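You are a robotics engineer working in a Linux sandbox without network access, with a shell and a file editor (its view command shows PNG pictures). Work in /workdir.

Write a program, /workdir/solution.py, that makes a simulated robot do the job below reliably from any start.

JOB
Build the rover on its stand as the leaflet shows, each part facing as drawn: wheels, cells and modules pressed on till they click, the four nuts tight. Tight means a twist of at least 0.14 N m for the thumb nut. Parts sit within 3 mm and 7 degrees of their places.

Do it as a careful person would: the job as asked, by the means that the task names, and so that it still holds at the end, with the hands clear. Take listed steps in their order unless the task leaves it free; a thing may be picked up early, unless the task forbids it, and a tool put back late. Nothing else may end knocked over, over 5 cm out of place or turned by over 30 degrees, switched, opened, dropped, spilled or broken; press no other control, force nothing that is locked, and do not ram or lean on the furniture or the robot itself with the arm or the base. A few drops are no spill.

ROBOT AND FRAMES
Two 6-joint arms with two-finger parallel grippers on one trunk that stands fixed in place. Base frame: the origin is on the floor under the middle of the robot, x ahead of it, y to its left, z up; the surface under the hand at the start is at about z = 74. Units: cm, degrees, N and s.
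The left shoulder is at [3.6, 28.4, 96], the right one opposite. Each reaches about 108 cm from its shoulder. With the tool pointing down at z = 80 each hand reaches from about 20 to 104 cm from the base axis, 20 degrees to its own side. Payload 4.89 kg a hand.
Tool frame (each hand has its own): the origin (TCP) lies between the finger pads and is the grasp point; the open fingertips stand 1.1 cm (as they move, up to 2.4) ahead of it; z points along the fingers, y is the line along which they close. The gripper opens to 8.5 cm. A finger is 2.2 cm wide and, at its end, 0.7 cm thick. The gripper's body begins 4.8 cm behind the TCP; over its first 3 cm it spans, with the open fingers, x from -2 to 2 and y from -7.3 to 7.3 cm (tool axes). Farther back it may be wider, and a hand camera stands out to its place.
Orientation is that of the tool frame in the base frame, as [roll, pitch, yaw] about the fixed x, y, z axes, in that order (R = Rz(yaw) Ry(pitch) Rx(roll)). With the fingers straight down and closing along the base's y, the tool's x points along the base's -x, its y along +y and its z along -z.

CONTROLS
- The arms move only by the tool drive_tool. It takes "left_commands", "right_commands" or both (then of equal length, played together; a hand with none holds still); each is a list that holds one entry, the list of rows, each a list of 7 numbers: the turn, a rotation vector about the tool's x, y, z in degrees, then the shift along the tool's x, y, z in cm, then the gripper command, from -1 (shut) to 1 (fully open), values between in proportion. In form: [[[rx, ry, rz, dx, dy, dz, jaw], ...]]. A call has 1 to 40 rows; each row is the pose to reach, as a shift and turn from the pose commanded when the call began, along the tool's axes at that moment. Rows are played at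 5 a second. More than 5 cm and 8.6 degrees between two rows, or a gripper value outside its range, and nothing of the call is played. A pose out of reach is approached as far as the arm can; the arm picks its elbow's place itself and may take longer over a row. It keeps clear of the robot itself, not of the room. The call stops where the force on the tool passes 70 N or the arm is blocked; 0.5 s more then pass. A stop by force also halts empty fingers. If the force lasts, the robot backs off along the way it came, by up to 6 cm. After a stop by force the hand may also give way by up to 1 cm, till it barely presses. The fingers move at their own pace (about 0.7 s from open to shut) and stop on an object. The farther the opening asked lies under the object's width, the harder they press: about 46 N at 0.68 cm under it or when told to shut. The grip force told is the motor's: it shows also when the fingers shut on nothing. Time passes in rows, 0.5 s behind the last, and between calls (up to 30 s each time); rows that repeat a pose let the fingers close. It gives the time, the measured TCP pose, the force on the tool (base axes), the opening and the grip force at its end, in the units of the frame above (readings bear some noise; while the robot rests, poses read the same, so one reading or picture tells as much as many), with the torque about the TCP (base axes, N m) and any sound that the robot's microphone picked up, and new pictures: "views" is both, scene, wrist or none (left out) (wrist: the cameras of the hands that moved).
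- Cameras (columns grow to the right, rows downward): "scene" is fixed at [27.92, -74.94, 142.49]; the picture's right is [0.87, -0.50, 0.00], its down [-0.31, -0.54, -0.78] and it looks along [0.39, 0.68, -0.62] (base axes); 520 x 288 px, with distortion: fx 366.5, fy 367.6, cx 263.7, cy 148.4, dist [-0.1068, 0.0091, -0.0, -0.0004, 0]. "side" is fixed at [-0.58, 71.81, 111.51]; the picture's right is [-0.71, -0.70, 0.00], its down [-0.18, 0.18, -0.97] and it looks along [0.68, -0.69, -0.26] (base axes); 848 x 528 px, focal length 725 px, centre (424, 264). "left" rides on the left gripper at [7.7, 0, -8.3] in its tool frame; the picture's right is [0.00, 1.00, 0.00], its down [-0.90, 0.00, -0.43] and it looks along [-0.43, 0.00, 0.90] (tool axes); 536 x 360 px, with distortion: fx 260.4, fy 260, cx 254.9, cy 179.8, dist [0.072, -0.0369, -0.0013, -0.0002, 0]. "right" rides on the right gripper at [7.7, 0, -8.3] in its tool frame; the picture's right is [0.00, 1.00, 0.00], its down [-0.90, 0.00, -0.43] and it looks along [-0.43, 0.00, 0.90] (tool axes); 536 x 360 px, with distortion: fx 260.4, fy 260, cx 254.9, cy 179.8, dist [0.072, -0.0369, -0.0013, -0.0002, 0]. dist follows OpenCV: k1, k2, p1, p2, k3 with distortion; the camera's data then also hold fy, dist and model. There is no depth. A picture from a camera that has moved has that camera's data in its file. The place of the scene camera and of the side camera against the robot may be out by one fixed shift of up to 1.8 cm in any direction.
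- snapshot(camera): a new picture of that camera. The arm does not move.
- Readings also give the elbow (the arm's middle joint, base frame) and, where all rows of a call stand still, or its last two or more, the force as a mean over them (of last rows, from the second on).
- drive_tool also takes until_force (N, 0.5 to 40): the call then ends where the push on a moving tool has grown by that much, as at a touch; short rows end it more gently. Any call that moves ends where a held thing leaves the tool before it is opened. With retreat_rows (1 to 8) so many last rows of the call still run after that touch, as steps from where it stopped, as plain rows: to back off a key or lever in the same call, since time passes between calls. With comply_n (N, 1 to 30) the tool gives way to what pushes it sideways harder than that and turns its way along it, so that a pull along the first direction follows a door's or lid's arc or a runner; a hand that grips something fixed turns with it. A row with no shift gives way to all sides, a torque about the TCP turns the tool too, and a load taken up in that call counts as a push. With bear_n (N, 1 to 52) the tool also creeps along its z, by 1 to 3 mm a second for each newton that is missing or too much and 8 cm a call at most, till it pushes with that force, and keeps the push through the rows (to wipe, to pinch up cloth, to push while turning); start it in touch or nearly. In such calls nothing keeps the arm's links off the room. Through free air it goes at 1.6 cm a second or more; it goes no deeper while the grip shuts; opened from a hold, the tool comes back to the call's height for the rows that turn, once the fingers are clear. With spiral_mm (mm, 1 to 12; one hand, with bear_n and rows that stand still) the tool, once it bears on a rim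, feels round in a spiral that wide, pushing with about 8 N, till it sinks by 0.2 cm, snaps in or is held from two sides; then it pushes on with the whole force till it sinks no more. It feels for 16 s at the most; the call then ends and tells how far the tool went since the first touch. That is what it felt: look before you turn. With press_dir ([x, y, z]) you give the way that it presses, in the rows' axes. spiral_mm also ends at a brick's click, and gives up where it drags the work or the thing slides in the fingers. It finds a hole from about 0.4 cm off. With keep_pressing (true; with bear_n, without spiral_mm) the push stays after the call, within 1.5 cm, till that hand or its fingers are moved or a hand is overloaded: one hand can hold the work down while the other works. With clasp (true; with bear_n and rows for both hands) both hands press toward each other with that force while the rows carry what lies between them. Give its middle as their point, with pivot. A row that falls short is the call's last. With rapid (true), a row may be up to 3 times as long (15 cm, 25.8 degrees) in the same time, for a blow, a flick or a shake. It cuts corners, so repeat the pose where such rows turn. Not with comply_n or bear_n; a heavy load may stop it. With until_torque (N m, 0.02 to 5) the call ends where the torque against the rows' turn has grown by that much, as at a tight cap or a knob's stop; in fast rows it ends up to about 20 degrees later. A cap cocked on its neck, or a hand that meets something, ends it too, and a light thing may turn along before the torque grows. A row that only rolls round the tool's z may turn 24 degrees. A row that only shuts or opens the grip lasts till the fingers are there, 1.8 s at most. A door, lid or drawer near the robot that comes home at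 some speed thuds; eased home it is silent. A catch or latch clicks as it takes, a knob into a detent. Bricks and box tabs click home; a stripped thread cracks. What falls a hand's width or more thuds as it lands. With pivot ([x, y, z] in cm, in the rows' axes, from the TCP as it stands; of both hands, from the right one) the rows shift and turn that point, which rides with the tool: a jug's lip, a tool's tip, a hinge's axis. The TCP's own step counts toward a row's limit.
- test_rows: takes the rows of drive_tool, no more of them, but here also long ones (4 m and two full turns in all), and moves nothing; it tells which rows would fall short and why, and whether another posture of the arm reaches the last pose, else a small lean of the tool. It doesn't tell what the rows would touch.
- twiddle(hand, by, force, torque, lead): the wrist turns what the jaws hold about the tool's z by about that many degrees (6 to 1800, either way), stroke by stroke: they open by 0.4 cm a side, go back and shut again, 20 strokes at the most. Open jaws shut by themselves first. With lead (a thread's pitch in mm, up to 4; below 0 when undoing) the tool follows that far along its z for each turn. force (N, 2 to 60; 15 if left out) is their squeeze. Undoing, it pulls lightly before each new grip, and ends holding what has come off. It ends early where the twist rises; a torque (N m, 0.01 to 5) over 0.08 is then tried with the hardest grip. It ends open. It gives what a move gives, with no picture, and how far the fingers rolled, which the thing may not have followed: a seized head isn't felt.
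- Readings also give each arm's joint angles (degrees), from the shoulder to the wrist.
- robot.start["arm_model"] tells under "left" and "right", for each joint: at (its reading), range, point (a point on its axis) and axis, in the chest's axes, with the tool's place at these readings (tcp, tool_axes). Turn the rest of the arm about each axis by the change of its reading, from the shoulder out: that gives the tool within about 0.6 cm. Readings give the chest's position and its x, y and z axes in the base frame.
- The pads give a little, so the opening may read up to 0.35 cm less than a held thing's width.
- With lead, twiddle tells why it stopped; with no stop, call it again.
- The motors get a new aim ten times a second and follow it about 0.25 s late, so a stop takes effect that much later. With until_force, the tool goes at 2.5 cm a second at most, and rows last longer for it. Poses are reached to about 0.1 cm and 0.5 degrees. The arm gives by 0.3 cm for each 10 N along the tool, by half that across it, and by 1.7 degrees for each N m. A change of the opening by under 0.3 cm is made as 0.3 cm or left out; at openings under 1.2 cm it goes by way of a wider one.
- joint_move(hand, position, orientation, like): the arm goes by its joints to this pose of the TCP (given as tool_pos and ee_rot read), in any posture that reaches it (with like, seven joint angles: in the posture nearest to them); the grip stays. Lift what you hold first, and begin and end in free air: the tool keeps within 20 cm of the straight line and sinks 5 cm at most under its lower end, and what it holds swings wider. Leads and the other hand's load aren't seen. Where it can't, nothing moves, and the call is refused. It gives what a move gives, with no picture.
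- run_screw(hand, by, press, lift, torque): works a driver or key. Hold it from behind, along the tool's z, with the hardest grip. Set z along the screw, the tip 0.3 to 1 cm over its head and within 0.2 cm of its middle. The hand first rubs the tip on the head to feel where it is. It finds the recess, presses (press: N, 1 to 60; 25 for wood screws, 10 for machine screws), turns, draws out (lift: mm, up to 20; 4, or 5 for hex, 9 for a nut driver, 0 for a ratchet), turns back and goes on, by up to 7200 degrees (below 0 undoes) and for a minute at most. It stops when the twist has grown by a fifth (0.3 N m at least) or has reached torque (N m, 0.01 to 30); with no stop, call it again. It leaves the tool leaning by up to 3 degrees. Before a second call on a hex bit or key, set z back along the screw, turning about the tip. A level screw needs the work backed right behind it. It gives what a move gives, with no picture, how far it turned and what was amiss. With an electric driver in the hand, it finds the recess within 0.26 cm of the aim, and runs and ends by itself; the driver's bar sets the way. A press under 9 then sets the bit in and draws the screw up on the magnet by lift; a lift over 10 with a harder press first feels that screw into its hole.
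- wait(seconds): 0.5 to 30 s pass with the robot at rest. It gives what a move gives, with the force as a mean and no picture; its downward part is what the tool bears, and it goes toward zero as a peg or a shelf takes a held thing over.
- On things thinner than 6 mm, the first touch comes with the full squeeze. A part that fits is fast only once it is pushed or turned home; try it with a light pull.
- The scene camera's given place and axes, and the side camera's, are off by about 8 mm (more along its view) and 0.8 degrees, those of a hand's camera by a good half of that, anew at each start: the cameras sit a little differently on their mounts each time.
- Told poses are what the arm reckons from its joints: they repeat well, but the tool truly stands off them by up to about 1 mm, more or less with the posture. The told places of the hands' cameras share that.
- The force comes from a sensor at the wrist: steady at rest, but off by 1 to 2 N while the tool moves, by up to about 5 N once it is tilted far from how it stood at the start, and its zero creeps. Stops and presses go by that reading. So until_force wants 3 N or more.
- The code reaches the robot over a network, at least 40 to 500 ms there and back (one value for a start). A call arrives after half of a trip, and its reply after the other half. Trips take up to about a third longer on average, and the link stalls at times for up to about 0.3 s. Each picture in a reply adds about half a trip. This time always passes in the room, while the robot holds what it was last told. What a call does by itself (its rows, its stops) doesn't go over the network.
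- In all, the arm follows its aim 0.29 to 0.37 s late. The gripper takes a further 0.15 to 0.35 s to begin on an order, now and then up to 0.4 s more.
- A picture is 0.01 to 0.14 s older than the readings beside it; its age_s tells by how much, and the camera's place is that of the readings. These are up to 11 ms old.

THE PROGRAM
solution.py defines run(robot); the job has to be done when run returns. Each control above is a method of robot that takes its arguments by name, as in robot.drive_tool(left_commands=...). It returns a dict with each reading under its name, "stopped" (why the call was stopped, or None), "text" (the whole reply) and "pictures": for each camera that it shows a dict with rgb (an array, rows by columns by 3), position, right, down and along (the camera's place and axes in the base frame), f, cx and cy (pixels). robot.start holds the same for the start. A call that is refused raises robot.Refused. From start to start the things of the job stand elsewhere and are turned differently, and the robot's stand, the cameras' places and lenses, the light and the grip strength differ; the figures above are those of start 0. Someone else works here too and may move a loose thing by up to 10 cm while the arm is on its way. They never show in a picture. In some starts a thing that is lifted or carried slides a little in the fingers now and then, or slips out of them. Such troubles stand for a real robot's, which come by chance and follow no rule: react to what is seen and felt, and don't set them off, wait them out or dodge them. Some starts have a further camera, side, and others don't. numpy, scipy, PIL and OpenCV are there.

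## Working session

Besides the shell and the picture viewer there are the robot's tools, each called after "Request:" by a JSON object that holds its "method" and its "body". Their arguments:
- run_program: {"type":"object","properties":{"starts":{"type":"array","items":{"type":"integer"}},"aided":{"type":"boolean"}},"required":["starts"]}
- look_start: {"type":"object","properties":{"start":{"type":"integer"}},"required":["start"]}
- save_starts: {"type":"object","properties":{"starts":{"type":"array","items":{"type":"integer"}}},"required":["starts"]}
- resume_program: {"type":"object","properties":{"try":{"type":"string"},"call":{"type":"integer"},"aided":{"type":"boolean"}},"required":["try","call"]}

Start 0 reads:
t: 0.0
left_tool_pos: [52.21, 20.43, 109.7]
left_ee_rot: [180.0, 0.0, 180.0]
left_force: [0.0, 0.0, 0.0]
left_wrist_torque: [0.0, 0.0, 0.0]
left_opening: 8.53
left_grip_force: 0.1
left_joint angles: [9.8, 0.4, 0.0, 96.4, 96.7, 90.0, 9.8]
left_elbow: [6.22, 41.3, 138.49]
right_tool_pos: [58.76, -23.67, 105.82]
right_ee_rot: [-180.0, 0.0, -180.0]
right_force: [0.0, 0.0, 0.0]
right_wrist_torque: [0.0, 0.0, 0.0]
right_opening: 8.53
right_grip_force: 0.1
right_joint angles: [5.2, 7.9, 0.0, 93.9, 101.8, 90.0, 5.2]
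right_elbow: [11.81, -40.8, 138.09]
chest position: [-0.0, 0.0, 95.99]
chest axes: [[1.0, 0.0, 0.0], [0.0, 1.0, 0.0], [0.0, 0.0, 1.0]]
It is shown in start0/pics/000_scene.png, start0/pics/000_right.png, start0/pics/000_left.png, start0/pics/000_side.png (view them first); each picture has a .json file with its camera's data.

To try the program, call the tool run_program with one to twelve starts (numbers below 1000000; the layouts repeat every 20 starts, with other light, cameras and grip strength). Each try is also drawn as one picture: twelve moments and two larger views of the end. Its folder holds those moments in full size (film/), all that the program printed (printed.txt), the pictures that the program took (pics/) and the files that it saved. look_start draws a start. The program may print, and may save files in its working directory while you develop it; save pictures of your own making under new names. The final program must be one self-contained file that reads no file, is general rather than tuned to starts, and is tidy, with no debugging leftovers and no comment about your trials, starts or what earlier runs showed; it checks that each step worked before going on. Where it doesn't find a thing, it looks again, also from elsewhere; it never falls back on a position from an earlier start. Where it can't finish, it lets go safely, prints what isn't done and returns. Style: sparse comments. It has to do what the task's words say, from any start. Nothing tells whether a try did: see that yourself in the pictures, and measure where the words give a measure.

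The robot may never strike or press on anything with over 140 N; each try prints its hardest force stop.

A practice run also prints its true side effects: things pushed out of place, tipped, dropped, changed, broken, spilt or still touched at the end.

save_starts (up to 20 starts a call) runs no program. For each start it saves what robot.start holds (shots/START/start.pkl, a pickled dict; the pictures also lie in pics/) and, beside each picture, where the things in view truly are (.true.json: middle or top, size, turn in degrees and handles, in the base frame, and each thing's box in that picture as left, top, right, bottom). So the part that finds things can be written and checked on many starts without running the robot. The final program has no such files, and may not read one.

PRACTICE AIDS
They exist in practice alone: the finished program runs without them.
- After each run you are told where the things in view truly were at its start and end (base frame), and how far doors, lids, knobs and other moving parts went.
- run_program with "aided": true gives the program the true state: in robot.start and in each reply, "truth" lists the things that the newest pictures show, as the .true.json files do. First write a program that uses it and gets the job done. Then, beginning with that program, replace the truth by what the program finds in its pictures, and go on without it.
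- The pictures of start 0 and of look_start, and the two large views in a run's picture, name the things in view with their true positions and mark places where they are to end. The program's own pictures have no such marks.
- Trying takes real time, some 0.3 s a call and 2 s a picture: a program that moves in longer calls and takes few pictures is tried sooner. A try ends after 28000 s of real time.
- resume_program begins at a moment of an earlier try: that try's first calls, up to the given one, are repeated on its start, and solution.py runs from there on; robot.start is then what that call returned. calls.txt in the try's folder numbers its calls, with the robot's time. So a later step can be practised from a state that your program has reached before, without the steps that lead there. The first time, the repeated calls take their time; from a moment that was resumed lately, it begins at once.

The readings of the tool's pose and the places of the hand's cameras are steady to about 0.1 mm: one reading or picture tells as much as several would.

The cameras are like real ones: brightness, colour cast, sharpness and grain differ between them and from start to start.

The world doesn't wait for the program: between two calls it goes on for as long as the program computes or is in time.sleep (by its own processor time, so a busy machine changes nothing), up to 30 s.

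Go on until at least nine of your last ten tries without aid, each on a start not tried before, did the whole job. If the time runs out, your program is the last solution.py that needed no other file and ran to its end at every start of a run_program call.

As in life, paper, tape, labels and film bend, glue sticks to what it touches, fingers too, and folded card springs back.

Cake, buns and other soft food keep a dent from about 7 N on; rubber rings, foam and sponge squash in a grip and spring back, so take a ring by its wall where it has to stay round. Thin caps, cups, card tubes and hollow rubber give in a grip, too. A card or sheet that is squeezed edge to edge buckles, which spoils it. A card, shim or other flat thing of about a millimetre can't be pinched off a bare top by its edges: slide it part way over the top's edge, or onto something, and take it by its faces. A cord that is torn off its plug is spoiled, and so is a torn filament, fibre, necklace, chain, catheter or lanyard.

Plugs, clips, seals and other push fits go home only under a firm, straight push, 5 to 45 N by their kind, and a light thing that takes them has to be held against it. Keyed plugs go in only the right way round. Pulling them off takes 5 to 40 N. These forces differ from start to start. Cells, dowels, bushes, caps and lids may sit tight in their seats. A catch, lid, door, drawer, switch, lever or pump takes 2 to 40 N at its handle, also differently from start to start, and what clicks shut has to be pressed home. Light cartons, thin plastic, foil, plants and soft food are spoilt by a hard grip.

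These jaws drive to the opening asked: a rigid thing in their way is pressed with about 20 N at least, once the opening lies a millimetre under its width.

```bash
cd /workdir; ls -laR . | head -50; nproc; free -g; python3 -c "import cv2, scipy, numpy; print(cv2.__version__, scipy.__version__, numpy.__version__)"; python3 --version; pip list 2>/dev/null
```

```text
.:
total 16
drwxr-xr-x  4 agent agent 4096 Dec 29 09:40 .
drwxr-xr-x 22 root  root  4096 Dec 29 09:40 ..
drwxr-xr-x  2 agent agent 4096 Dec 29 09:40 pics
drwxr-xr-x  3 agent agent 4096 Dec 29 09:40 start0

./pics:
total 8
drwxr-xr-x 2 agent agent 4096 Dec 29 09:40 .
drwxr-xr-x 4 agent agent 4096 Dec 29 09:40 ..

./start0:
total 12
drwxr-xr-x 3 agent agent 4096 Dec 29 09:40 .
drwxr-xr-x 4 agent agent 4096 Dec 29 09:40 ..
drwxr-xr-x 2 agent agent 4096 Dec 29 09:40 pics

./start0/pics:
total 1592
drwxr-xr-x 2 agent agent   4096 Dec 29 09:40 .
drwxr-xr-x 3 agent agent   4096 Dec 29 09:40 ..
-rw-r--r-- 1 agent agent    272 Jan  1  1970 000_left.json
-rw-r--r-- 1 agent agent 282560 Jan  1  1970 000_left.png
-rw-r--r-- 1 agent agent    273 Jan  1  1970 000_right.json
-rw-r--r-- 1 agent agent 334144 Jan  1  1970 000_right.png
-rw-r--r-- 1 agent agent    273 Jan  1  1970 000_scene.json
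-rw-r--r-- 1 agent agent 265310 Jan  1  1970 000_scene.png
-rw-r--r-- 1 agent agent    197 Jan  1  1970 000_side.json
-rw-r--r-- 1 agent agent 716882 Jan  1  1970 000_side.png
2
               total        used        free      shared  buff/cache   available
Mem:               3           0           3           0           0           3
Swap:              0           0           0
4.12.0 1.16.1 2.3.5
Python 3.13.15
```

View /workdir/start0/pics/000_scene.png

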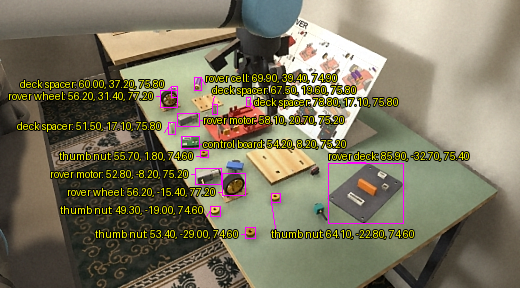

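View /workdir/start0/pics/000_right.png

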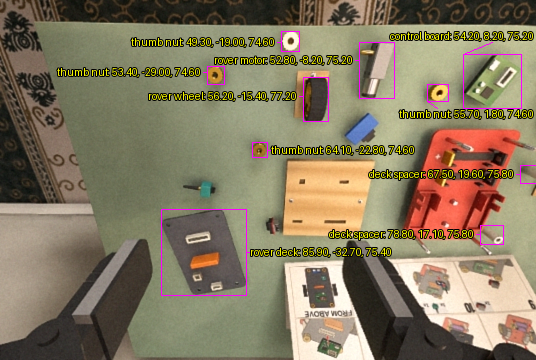

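View /workdir/start0/pics/000_left.png

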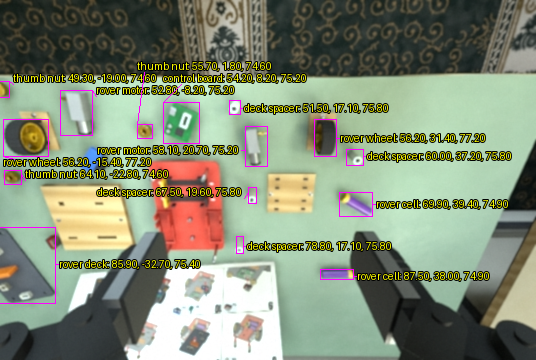

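View /workdir/start0/pics/000_side.png

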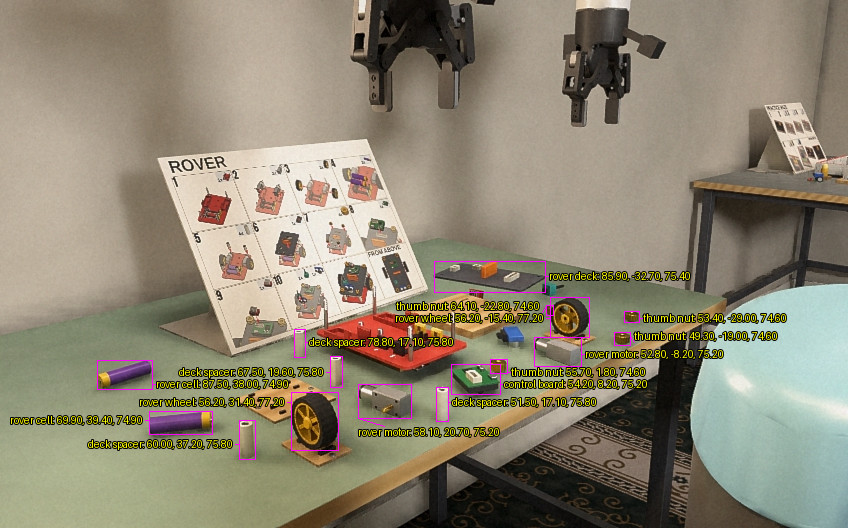

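Request:
{"method": "save_starts", "body": {"starts": [0,1,2,3,4,5,6,7,8,9,10,11,12,13,14,15,16,17,18,19]}}

```text
shots/0: start.pkl, pics/000_scene.true.json, pics/000_right.true.json, pics/000_left.true.json, pics/000_side.true.json
shots/1: start.pkl, pics/000_scene.true.json, pics/000_right.true.json, pics/000_left.true.json, pics/000_side.true.json
shots/2: start.pkl, pics/000_scene.true.json, pics/000_right.true.json, pics/000_left.true.json, pics/000_side.true.json
shots/3: start.pkl, pics/000_scene.true.json, pics/000_right.true.json, pics/000_left.true.json, pics/000_side.true.json
shots/4: start.pkl, pics/000_scene.true.json, pics/000_right.true.json, pics/000_left.true.json, pics/000_side.true.json
shots/5: start.pkl, pics/000_scene.true.json, pics/000_right.true.json, pics/000_left.true.json, pics/000_side.true.json
shots/6: start.pkl, pics/000_scene.true.json, pics/000_right.true.json, pics/000_left.true.json, pics/000_side.true.json
shots/7: start.pkl, pics/000_scene.true.json, pics/000_right.true.json, pics/000_left.true.json, pics/000_side.true.json
shots/8: start.pkl, pics/000_scene.true.json, pics/000_right.true.json, pics/000_left.true.json, pics/000_side.true.json
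shots/9: start.pkl, pics/000_scene.true.json, pics/000_right.true.json, pics/000_left.true.json, pics/000_side.true.json
shots/10: start.pkl, pics/000_scene.true.json, pics/000_right.true.json, pics/000_left.true.json, pics/000_side.true.json
shots/11: start.pkl, pics/000_scene.true.json, pics/000_right.true.json, pics/000_left.true.json, pics/000_side.true.json
shots/12: start.pkl, pics/000_scene.true.json, pics/000_right.true.json, pics/000_left.true.json, pics/000_side.true.json
shots/13: start.pkl, pics/000_scene.true.json, pics/000_right.true.json, pics/000_left.true.json, pics/000_side.true.json
shots/14: start.pkl, pics/000_scene.true.json, pics/000_right.true.json, pics/000_left.true.json, pics/000_side.true.json
shots/15: start.pkl, pics/000_scene.true.json, pics/000_right.true.json, pics/000_left.true.json, pics/000_side.true.json
shots/16: start.pkl, pics/000_scene.true.json, pics/000_right.true.json, pics/000_left.true.json, pics/000_side.true.json
shots/17: start.pkl, pics/000_scene.true.json, pics/000_right.true.json, pics/000_left.true.json, pics/000_side.true.json
shots/18: start.pkl, pics/000_scene.true.json, pics/000_right.true.json, pics/000_left.true.json, pics/000_side.true.json
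shots/19: start.pkl, pics/000_scene.true.json, pics/000_right.true.json, pics/000_left.true.json, pics/000_side.true.json
```

```bash
cd /workdir; cat start0/pics/*.json; ls -R shots | head -40
```

```text
{"position": [44.54, 20.42, 117.99], "right": [0.0009, 1.0, 0.0006], "down": [0.9024, -0.0011, 0.4309], "along": [0.4309, 0.0001, -0.9024], "f": 260.4, "cx": 254.9, "cy": 179.8, "fy": 260.0, "dist": [0.072, -0.0369, -0.0013, -0.0002, 0], "model": "radial", "age_s": 0.122}{"position": [51.08, -23.69, 114.15], "right": [0.0006, 1.0, 0.0016], "down": [0.9027, -0.0013, 0.4302], "along": [0.4302, 0.0012, -0.9027], "f": 260.4, "cx": 254.9, "cy": 179.8, "fy": 260.0, "dist": [0.072, -0.0369, -0.0013, -0.0002, 0], "model": "radial", "age_s": 0.118}{"position": [27.92, -74.94, 142.49], "right": [0.8658, -0.5004, 0.0], "down": [-0.3123, -0.5404, -0.7813], "along": [0.391, 0.6765, -0.6241], "f": 366.5, "cx": 263.7, "cy": 148.4, "fy": 367.6, "dist": [-0.1068, 0.0091, -0.0, -0.0004, 0], "model": "radial", "age_s": 0.104}{"position": [-0.58, 71.81, 111.51], "right": [-0.7145, -0.6996, 0.0], "down": [-0.1799, 0.1837, -0.9664], "along": [0.6761, -0.6905, -0.2571], "f": 725.3, "cx": 424.0, "cy": 264.0, "age_s": 0.111}shots:
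0
1
10
11
12
13
14
15
16
17
18
19
2
3
4
5
6
7
8
9

shots/0:
pics
start.pkl

shots/0/pics:
000_left.json
000_left.png
000_left.true.json
000_right.json
000_right.png
000_right.true.json
000_scene.json
000_scene.png
000_scene.true.json
000_side.json
000_side.png
000_side.true.json
```

```bash
cd /workdir; python3 - <<'E'
import pickle, json
s=pickle.load(open('shots/0/start.pkl','rb'))
for k,v in s.items():
    if k=='pictures':
        for c,p in v.items(): print(c,{a:(b.shape if hasattr(b,'shape') and b.ndim==3 else b) for a,b in p.items()})
    else: print(k,v)
print(open('shots/0/pics/000_right.true.json').read())
E
```

```text
stopped None
text t: 0.0
left_tool_pos: [52.21, 20.43, 109.7]
left_ee_rot: [180.0, 0.0, 180.0]
left_force: [0.0, 0.0, 0.0]
left_wrist_torque: [0.0, 0.0, 0.0]
left_opening: 8.53
left_grip_force: 0.1
left_joint angles: [9.8, 0.4, 0.0, 96.4, 96.7, 90.0, 9.8]
left_elbow: [6.22, 41.3, 138.49]
right_tool_pos: [58.76, -23.67, 105.82]
right_ee_rot: [-180.0, 0.0, -180.0]
right_force: [0.0, 0.0, 0.0]
right_wrist_torque: [0.0, 0.0, 0.0]
right_opening: 8.53
right_grip_force: 0.1
right_joint angles: [5.2, 7.9, 0.0, 93.9, 101.8, 90.0, 5.2]
right_elbow: [11.81, -40.8, 138.09]
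chest position: [-0.0, 0.0, 95.99]
chest axes: [[1.0, 0.0, 0.0], [0.0, 1.0, 0.0], [0.0, 0.0, 1.0]]
t 0.0
left_tool_pos [52.21, 20.43, 109.7]
left_ee_rot [180.0, 0.0, 180.0]
left_force [0.0, 0.0, 0.0]
left_wrist_torque [0.0, 0.0, 0.0]
left_opening 8.53
left_grip_force 0.1
left_joint angles [9.8, 0.4, 0.0, 96.4, 96.7, 90.0, 9.8]
left_elbow [6.22, 41.3, 138.49]
right_tool_pos [58.76, -23.67, 105.82]
right_ee_rot [-180.0, 0.0, -180.0]
right_force [0.0, 0.0, 0.0]
right_wrist_torque [0.0, 0.0, 0.0]
right_opening 8.53
right_grip_force 0.1
right_joint angles [5.2, 7.9, 0.0, 93.9, 101.8, 90.0, 5.2]
right_elbow [11.81, -40.8, 138.09]
chest position [-0.0, 0.0, 95.99]
chest axes [[1.0, 0.0, 0.0], [0.0, 1.0, 0.0], [0.0, 0.0, 1.0]]
scene {'position': array([ 27.92, -74.94, 142.49]), 'right': array([ 0.8658, -0.5004,  0.    ]), 'down': array([-0.3123, -0.5404, -0.7813]), 'along': array([ 0.391 ,  0.6765, -0.6241]), 'f': 366.5, 'cx': 263.7, 'cy': 148.4, 'fy': 367.6, 'dist': array([-0.1068,  0.0091, -0.    , -0.0004,  0.    ]), 'model': 'radial', 'age_s': 0.104, 'rgb': (288, 520, 3)}
right {'position': array([ 51.08, -23.69, 114.15]), 'right': array([6.0e-04, 1.0e+00, 1.6e-03]), 'down': array([ 0.9027, -0.0013,  0.4302]), 'along': array([ 0.4302,  0.0012, -0.9027]), 'f': 260.4, 'cx': 254.9, 'cy': 179.8, 'fy': 260.0, 'dist': array([ 0.072 , -0.0369, -0.0013, -0.0002,  0.    ]), 'model': 'radial', 'age_s': 0.118, 'rgb': (360, 536, 3)}
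left {'position': array([ 44.54,  20.42, 117.99]), 'right': array([9.e-04, 1.e+00, 6.e-04]), 'down': array([ 0.9024, -0.0011,  0.4309]), 'along': array([ 4.309e-01,  1.000e-04, -9.024e-01]), 'f': 260.4, 'cx': 254.9, 'cy': 179.8, 'fy': 260.0, 'dist': array([ 0.072 , -0.0369, -0.0013, -0.0002,  0.    ]), 'model': 'radial', 'age_s': 0.122, 'rgb': (360, 536, 3)}
side {'position': array([ -0.58,  71.81, 111.51]), 'right': array([-0.7145, -0.6996,  0.    ]), 'down': array([-0.1799,  0.1837, -0.9664]), 'along': array([ 0.6761, -0.6905, -0.2571]), 'f': 725.3, 'cx': 424.0, 'cy': 264.0, 'age_s': 0.111, 'rgb': (528, 848, 3)}
arm_model {'left': {'at': [9.79, 0.38, 0.0, 96.36, 96.75, 89.98, 9.83], 'range': [[-170.0, 170.0], [-95.0, 112.0], [0.0, 0.0], [2.0, 164.0], [-66.0, 273.0], [-170.0, 170.0], [-175.0, 175.0]], 'point': [[6.0, 42.0, 0.0], [3.65, 28.4, 0.0], [3.65, 28.4, 0.0], [6.16, 41.26, 42.5], [44.52, 34.64, 37.9], [42.36, 22.13, 37.9], [52.22, 20.42, 27.9]], 'axis': [[0.0, 0.0, -1.0], [0.17, 0.9854, 0.0], [0.0, 0.0, 0.0], [0.17, 0.9854, 0.0], [-0.17, -0.9854, 0.0], [0.9854, -0.17, 0.0001], [0.0, 0.0003, 1.0]], 'slides': [False, False, False, False, False, False, False], 'tcp': [52.22, 20.42, 13.69], 'tool_axes': [[-1.0, -0.0007, 0.0], [-0.0007, 1.0, -0.0003], [0.0, -0.0003, -1.0]]}, 'right': {'at': [5.25, 7.95, 0.0, 93.91, 101.84, 89.97, 5.2], 'range': [[-170.0, 170.0], [-95.0, 112.0], [0.0, 0.0], [2.0, 164.0], [-66.0, 273.0], [-170.0, 170.0], [-175.0, 175.0]], 'point': [[6.0, -42.0, 0.0], [4.74, -28.26, 0.0], [4.74, -28.26, 0.0], [11.79, -40.77, 42.09], [49.99, -37.26, 34.04], [48.83, -24.61, 34.04], [58.79, -23.69, 24.03]], 'axis': [[0.0, 0.0, 1.0], [-0.0914, 0.9958, 0.0], [0.0, 0.0, 0.0], [-0.0914, 0.9958, 0.0], [0.0914, -0.9958, 0.0], [-0.9958, -0.0914, 0.0003], [-0.0003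, 0.0005, -1.0]], 'slides': [False, False, False, False, False, False, False], 'tcp': [58.78, -23.68, 9.83], 'tool_axes': [[-1.0, -0.0007, 0.0003], [-0.0007, 1.0, 0.0005], [-0.0003, 0.0005, -1.0]]}}
{"time_s": 0.0, "things": [{"name": "rover motor", "centre": [58.1, 20.7, 75.2], "size": [2.4, 6.6, 3.6], "yaw": 15.0, "tilt": 90, "foot_top_z": [74.0, 76.4]}, {"name": "rover motor", "centre": [52.8, -8.2, 75.2], "size": [2.4, 6.6, 3.6], "yaw": 167.0, "tilt": 90, "foot_top_z": [74.0, 76.4], "box": [359, 42, 394, 98]}, {"name": "deck spacer", "centre": [60.0, 37.2, 75.8], "size": [1.4, 1.4, 3.6], "yaw": -160.0, "tilt": 0, "foot_top_z": [74.0, 77.6]}, {"name": "deck spacer", "centre": [51.5, 17.1, 75.8], "size": [1.4, 1.4, 3.6], "yaw": -116.0, "tilt": 0, "foot_top_z": [74.0, 77.6]}, {"name": "deck spacer", "centre": [67.5, 19.6, 75.8], "size": [1.4, 1.4, 3.6], "yaw": 91.0, "tilt": 0, "foot_top_z": [74.0, 77.6], "box": [520, 165, 544, 183]}, {"name": "deck spacer", "centre": [78.8, 17.1, 75.8], "size": [1.4, 1.4, 3.6], "yaw": 75.0, "tilt": 0, "foot_top_z": [74.0, 77.6], "box": [480, 225, 503, 244]}, {"name": "rover deck", "centre": [85.9, -32.7, 75.4], "size": [11.6, 19.0, 2.8], "yaw": 103.0, "tilt": 0, "foot_top_z": [74.0, 76.8], "box": [161, 209, 246, 295]}, {"name": "rover wheel", "centre": [56.2, 31.4, 77.2], "size": [5.6, 5.6, 2.2], "yaw": 0.0, "tilt": 90, "foot_top_z": [74.2, 80.2]}, {"name": "rover wheel", "centre": [56.2, -15.4, 77.2], "size": [5.6, 5.6, 2.2], "yaw": 180.0, "tilt": 90, "foot_top_z": [74.2, 80.2], "box": [303, 77, 328, 121]}, {"name": "rover cell", "centre": [69.9, 39.4, 74.9], "size": [6.5, 1.8, 1.8], "yaw": -122.0, "tilt": 0, "foot_top_z": [74.0, 75.8]}, {"name": "rover cell", "centre": [87.5, 38.0, 74.9], "size": [6.5, 1.8, 1.8], "yaw": 92.0, "tilt":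 0, "foot_top_z": [74.0, 75.8]}, {"name": "thumb nut", "centre": [49.3, -19.0, 74.6], "size": [2.2, 2.2, 1.3], "yaw": 22.0, "tilt": 0, "foot_top_z": [74.0, 75.3], "box": [281, 31, 299, 51]}, {"name": "thumb nut", "centre": [64.1, -22.8, 74.6], "size": [2.2, 2.2, 1.3], "yaw": -64.0, "tilt": 0, "foot_top_z": [74.0, 75.3], "box": [252, 142, 267, 157]}, {"name": "thumb nut", "centre": [55.7, 1.8, 74.6], "size": [2.2, 2.2, 1.3], "yaw": -54.0, "tilt": 0, "foot_top_z": [74.0, 75.3], "box": [427, 84, 448, 101]}, {"name": "thumb nut", "centre": [53.4, -29.0, 74.6], "size": [2.2, 2.2, 1.3], "yaw": -16.0, "tilt": 0, "foot_top_z": [74.0, 75.3], "box": [207, 66, 224, 84]}, {"name": "control board", "centre": [54.2, 8.2, 75.2], "size": [5.4, 4.2, 2.4], "yaw": -25.0, "tilt": 0, "foot_top_z": [74.0, 76.4], "box": [463, 54, 521, 108]}]}
```

```bash
cd /workdir; python3 - <<'E'
import cv2
im=cv2.imread('shots/0/pics/000_side.png')
c=im[130:370,150:440]
cv2.imwrite('pics/a.png',cv2.resize(c,None,fx=4.5,fy=4.5,interpolation=cv2.INTER_CUBIC))
E
```

```text
(no output)
```

View /workdir/pics/a.png

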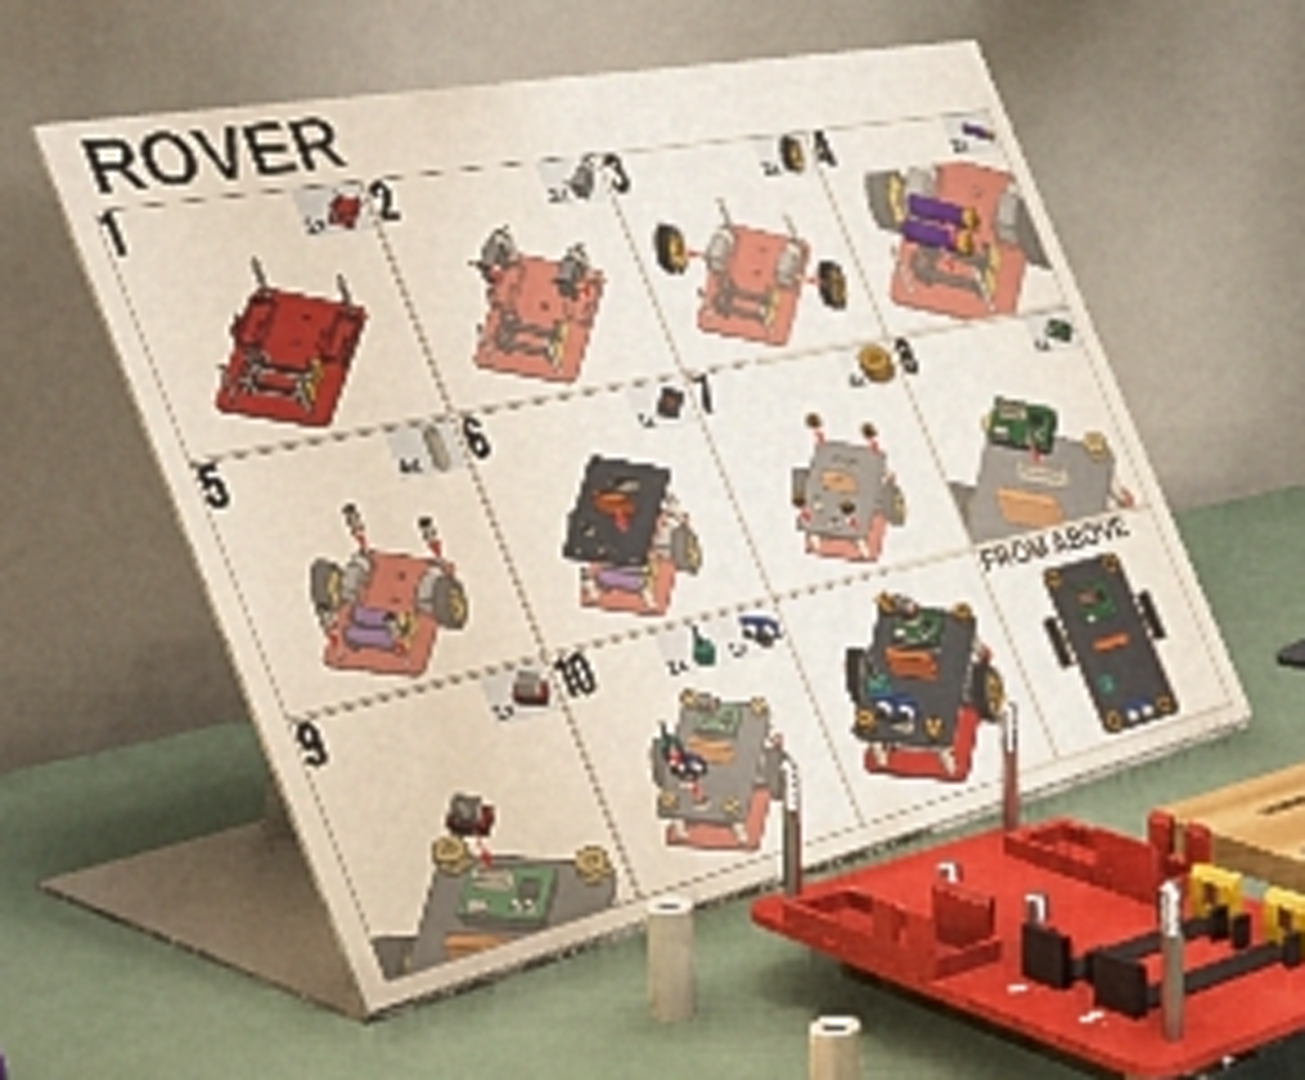

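```bash
cd /workdir; python3 - <<'E'
import cv2, numpy as np, json, pickle
for k in range(0,20,5):
    rows=[]
    for s in range(k,k+5):
        ims=[cv2.imread(f'shots/{s}/pics/000_{c}.png') for c in ['left','right','scene']]
        ims=[cv2.resize(i,(536,360)) if i.shape[:2]!=(360,536) else i for i in ims]
        r=np.hstack(ims); cv2.putText(r,str(s),(5,30),0,1,(0,255,255),2); rows.append(r)
    cv2.imwrite(f'pics/ov{k}.png',np.vstack(rows))
for s in range(20):
    st=pickle.load(open(f'shots/{s}/start.pkl','rb'))
    print(s,{c:(p['rgb'].shape,round(p['f'])) for c,p in st['pictures'].items()},st['left_tool_pos'],st['right_tool_pos'],st['chest position'])
    names={}
    for c in st['pictures']:
        for t in json.load(open(f'shots/{s}/pics/000_{c}.true.json'))['things']:
            names.setdefault(t['name'],set()).add((tuple(t['centre']),t['yaw'],t['tilt'],tuple(t['size'])))
    print('   ',{k:len(v) for k,v in names.items()})
E
```

```text
0 {'scene': ((288, 520, 3), 366), 'right': ((360, 536, 3), 260), 'left': ((360, 536, 3), 260), 'side': ((528, 848, 3), 725)} [52.21, 20.43, 109.7] [58.76, -23.67, 105.82] [-0.0, 0.0, 95.99]
    {'rover motor': 2, 'deck spacer': 4, 'rover deck': 1, 'rover wheel': 2, 'rover cell': 2, 'thumb nut': 4, 'control board': 1}
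1 {'scene': ((288, 520, 3), 365), 'right': ((360, 536, 3), 260), 'left': ((360, 536, 3), 260), 'side': ((528, 848, 3), 725)} [68.08, 37.42, 105.73] [68.97, -22.63, 99.98] [0.01, 0.0, 95.99]
    {'rover motor': 2, 'deck spacer': 4, 'rover deck': 1, 'rover wheel': 2, 'rover cell': 2, 'thumb nut': 4, 'control board': 1}
2 {'scene': ((288, 520, 3), 322), 'right': ((360, 536, 3), 260), 'left': ((360, 536, 3), 260), 'side': ((528, 848, 3), 704)} [54.85, 11.51, 103.48] [59.44, -42.95, 107.93] [0.01, 0.0, 96.0]
    {'rover motor': 2, 'deck spacer': 4, 'rover deck': 1, 'rover wheel': 2, 'rover cell': 2, 'thumb nut': 4, 'control board': 1}
3 {'scene': ((288, 520, 3), 346), 'right': ((360, 536, 3), 260), 'left': ((360, 536, 3), 260), 'side': ((528, 848, 3), 700)} [58.47, 46.96, 109.44] [64.13, -8.74, 101.07] [-0.0, 0.01, 96.0]
    {'rover motor': 2, 'deck spacer': 4, 'rover deck': 1, 'rover wheel': 2, 'rover cell': 2, 'thumb nut': 4, 'control board': 1}
4 {'scene': ((288, 520, 3), 366), 'right': ((360, 536, 3), 260), 'left': ((360, 536, 3), 260), 'side': ((528, 848, 3), 668)} [49.99, 35.69, 107.43] [54.14, -14.63, 104.54] [0.01, -0.01, 96.0]
    {'rover motor': 2, 'deck spacer': 4, 'rover deck': 1, 'rover wheel': 2, 'rover cell': 2, 'thumb nut': 4, 'control board': 1}
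5 {'scene': ((288, 520, 3), 334), 'right': ((360, 536, 3), 260), 'left': ((360, 536, 3), 260), 'side': ((528, 848, 3), 700)} [68.46, 36.37, 102.58] [55.01, -10.62, 110.16] [-0.0, 0.01, 96.01]
    {'rover motor': 2, 'deck spacer': 4, 'rover deck': 1, 'rover wheel': 2, 'rover cell': 2, 'thumb nut': 4, 'control board': 1}
6 {'scene': ((288, 520, 3), 366), 'right': ((360, 536, 3), 260), 'left': ((360, 536, 3), 260), 'side': ((528, 848, 3), 725)} [58.9, 23.56, 103.21] [67.84, -26.3, 100.46] [0.01, -0.0, 96.0]
    {'rover motor': 2, 'deck spacer': 4, 'rover deck': 1, 'rover wheel': 2, 'rover cell': 2, 'thumb nut': 4, 'control board': 1}
7 {'scene': ((288, 520, 3), 316), 'right': ((360, 536, 3), 260), 'left': ((360, 536, 3), 260), 'side': ((528, 848, 3), 713)} [56.3, 37.88, 108.94] [61.08, -21.39, 110.4] [-0.01, -0.01, 96.0]
    {'rover motor': 2, 'deck spacer': 4, 'rover deck': 1, 'rover wheel': 2, 'rover cell': 2, 'thumb nut': 4, 'control board': 1}
8 {'scene': ((288, 520, 3), 306), 'right': ((360, 536, 3), 260), 'left': ((360, 536, 3), 260), 'side': ((528, 848, 3), 725)} [65.17, 16.6, 102.7] [58.0, -36.35, 102.77] [0.01, -0.02, 95.99]
    {'rover motor': 2, 'deck spacer': 4, 'rover deck': 1, 'rover wheel': 2, 'rover cell': 2, 'thumb nut': 4, 'control board': 1}
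9 {'scene': ((288, 520, 3), 287), 'right': ((360, 536, 3), 260), 'left': ((360, 536, 3), 260), 'side': ((528, 848, 3), 725)} [54.59, 12.85, 103.33] [62.41, -41.71, 100.55] [-0.0, 0.0, 95.99]
    {'rover motor': 2, 'deck spacer': 4, 'rover deck': 1, 'rover wheel': 2, 'rover cell': 2, 'thumb nut': 4, 'control board': 1}
10 {'scene': ((288, 520, 3), 298), 'right': ((360, 536, 3), 260), 'left': ((360, 536, 3), 260), 'side': ((528, 848, 3), 699)} [67.72, 42.23, 103.72] [55.69, -6.32, 101.17] [-0.0, -0.01, 95.99]
    {'rover motor': 2, 'deck spacer': 4, 'rover deck': 1, 'rover wheel': 2, 'rover cell': 2, 'thumb nut': 4, 'control board': 1}
11 {'scene': ((288, 520, 3), 366), 'right': ((360, 536, 3), 260), 'left': ((360, 536, 3), 260), 'side': ((528, 848, 3), 725)} [51.88, 39.22, 100.42] [55.96, -3.58, 103.78] [-0.01, -0.01, 96.0]
    {'rover motor': 2, 'deck spacer': 4, 'rover deck': 1, 'rover wheel': 2, 'rover cell': 2, 'thumb nut': 4, 'control board': 1}
12 {'scene': ((288, 520, 3), 324), 'right': ((360, 536, 3), 260), 'left': ((360, 536, 3), 260), 'side': ((528, 848, 3), 713)} [63.53, 16.14, 107.65] [55.92, -24.68, 107.02] [0.0, -0.0, 96.0]
    {'rover motor': 2, 'deck spacer': 4, 'rover deck': 1, 'rover wheel': 2, 'rover cell': 2, 'thumb nut': 4, 'control board': 1}
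13 {'scene': ((288, 520, 3), 357), 'right': ((360, 536, 3), 260), 'left': ((360, 536, 3), 260), 'side': ((528, 848, 3), 683)} [64.16, 24.97, 100.71] [64.17, -27.73, 104.31] [0.0, -0.01, 96.01]
    {'rover motor': 2, 'deck spacer': 4, 'rover deck': 1, 'rover wheel': 2, 'rover cell': 2, 'thumb nut': 4, 'control board': 1}
14 {'scene': ((288, 520, 3), 366), 'right': ((360, 536, 3), 260), 'left': ((360, 536, 3), 260), 'side': ((528, 848, 3), 684)} [62.75, 33.5, 101.89] [54.07, -14.59, 101.98] [0.01, -0.0, 96.02]
    {'rover motor': 2, 'deck spacer': 4, 'rover deck': 1, 'rover wheel': 2, 'rover cell': 2, 'thumb nut': 4, 'control board': 1}
15 {'scene': ((288, 520, 3), 362), 'right': ((360, 536, 3), 260), 'left': ((360, 536, 3), 260), 'side': ((528, 848, 3), 725)} [58.25, 35.03, 101.48] [55.87, -4.77, 105.48] [0.0, 0.02, 96.0]
    {'rover motor': 2, 'deck spacer': 4, 'rover deck': 1, 'rover wheel': 2, 'rover cell': 2, 'thumb nut': 4, 'control board': 1}
16 {'scene': ((288, 520, 3), 355), 'right': ((360, 536, 3), 260), 'left': ((360, 536, 3), 260), 'side': ((528, 848, 3), 725)} [58.49, 20.17, 103.18] [50.1, -25.19, 102.81] [0.01, -0.01, 96.01]
    {'rover motor': 2, 'deck spacer': 4, 'rover deck': 1, 'rover wheel': 2, 'rover cell': 2, 'thumb nut': 4, 'control board': 1}
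17 {'scene': ((288, 520, 3), 291), 'right': ((360, 536, 3), 260), 'left': ((360, 536, 3), 260), 'side': ((528, 848, 3), 702)} [62.99, 35.74, 109.27] [55.18, -9.9, 106.78] [0.0, -0.01, 96.01]
    {'rover motor': 2, 'deck spacer': 4, 'rover deck': 1, 'rover wheel': 2, 'rover cell': 2, 'thumb nut': 4, 'control board': 1}
18 {'scene': ((288, 520, 3), 285), 'right': ((360, 536, 3), 260), 'left': ((360, 536, 3), 260), 'side': ((528, 848, 3), 689)} [52.66, 19.16, 100.72] [55.55, -28.52, 101.92] [0.02, -0.02, 96.02]
    {'rover motor': 2, 'deck spacer': 4, 'rover deck': 1, 'rover wheel': 2, 'rover cell': 2, 'thumb nut': 4, 'control board': 1}
19 {'scene': ((288, 520, 3), 366), 'right': ((360, 536, 3), 260), 'left': ((360, 536, 3), 260), 'side': ((528, 848, 3), 711)} [53.45, 16.98, 108.68] [52.5, -32.6, 102.38] [0.01, -0.0, 96.0]
    {'rover motor': 2, 'deck spacer': 4, 'rover deck': 1, 'rover wheel': 2, 'rover cell': 2, 'thumb nut': 4, 'control board': 1}
```

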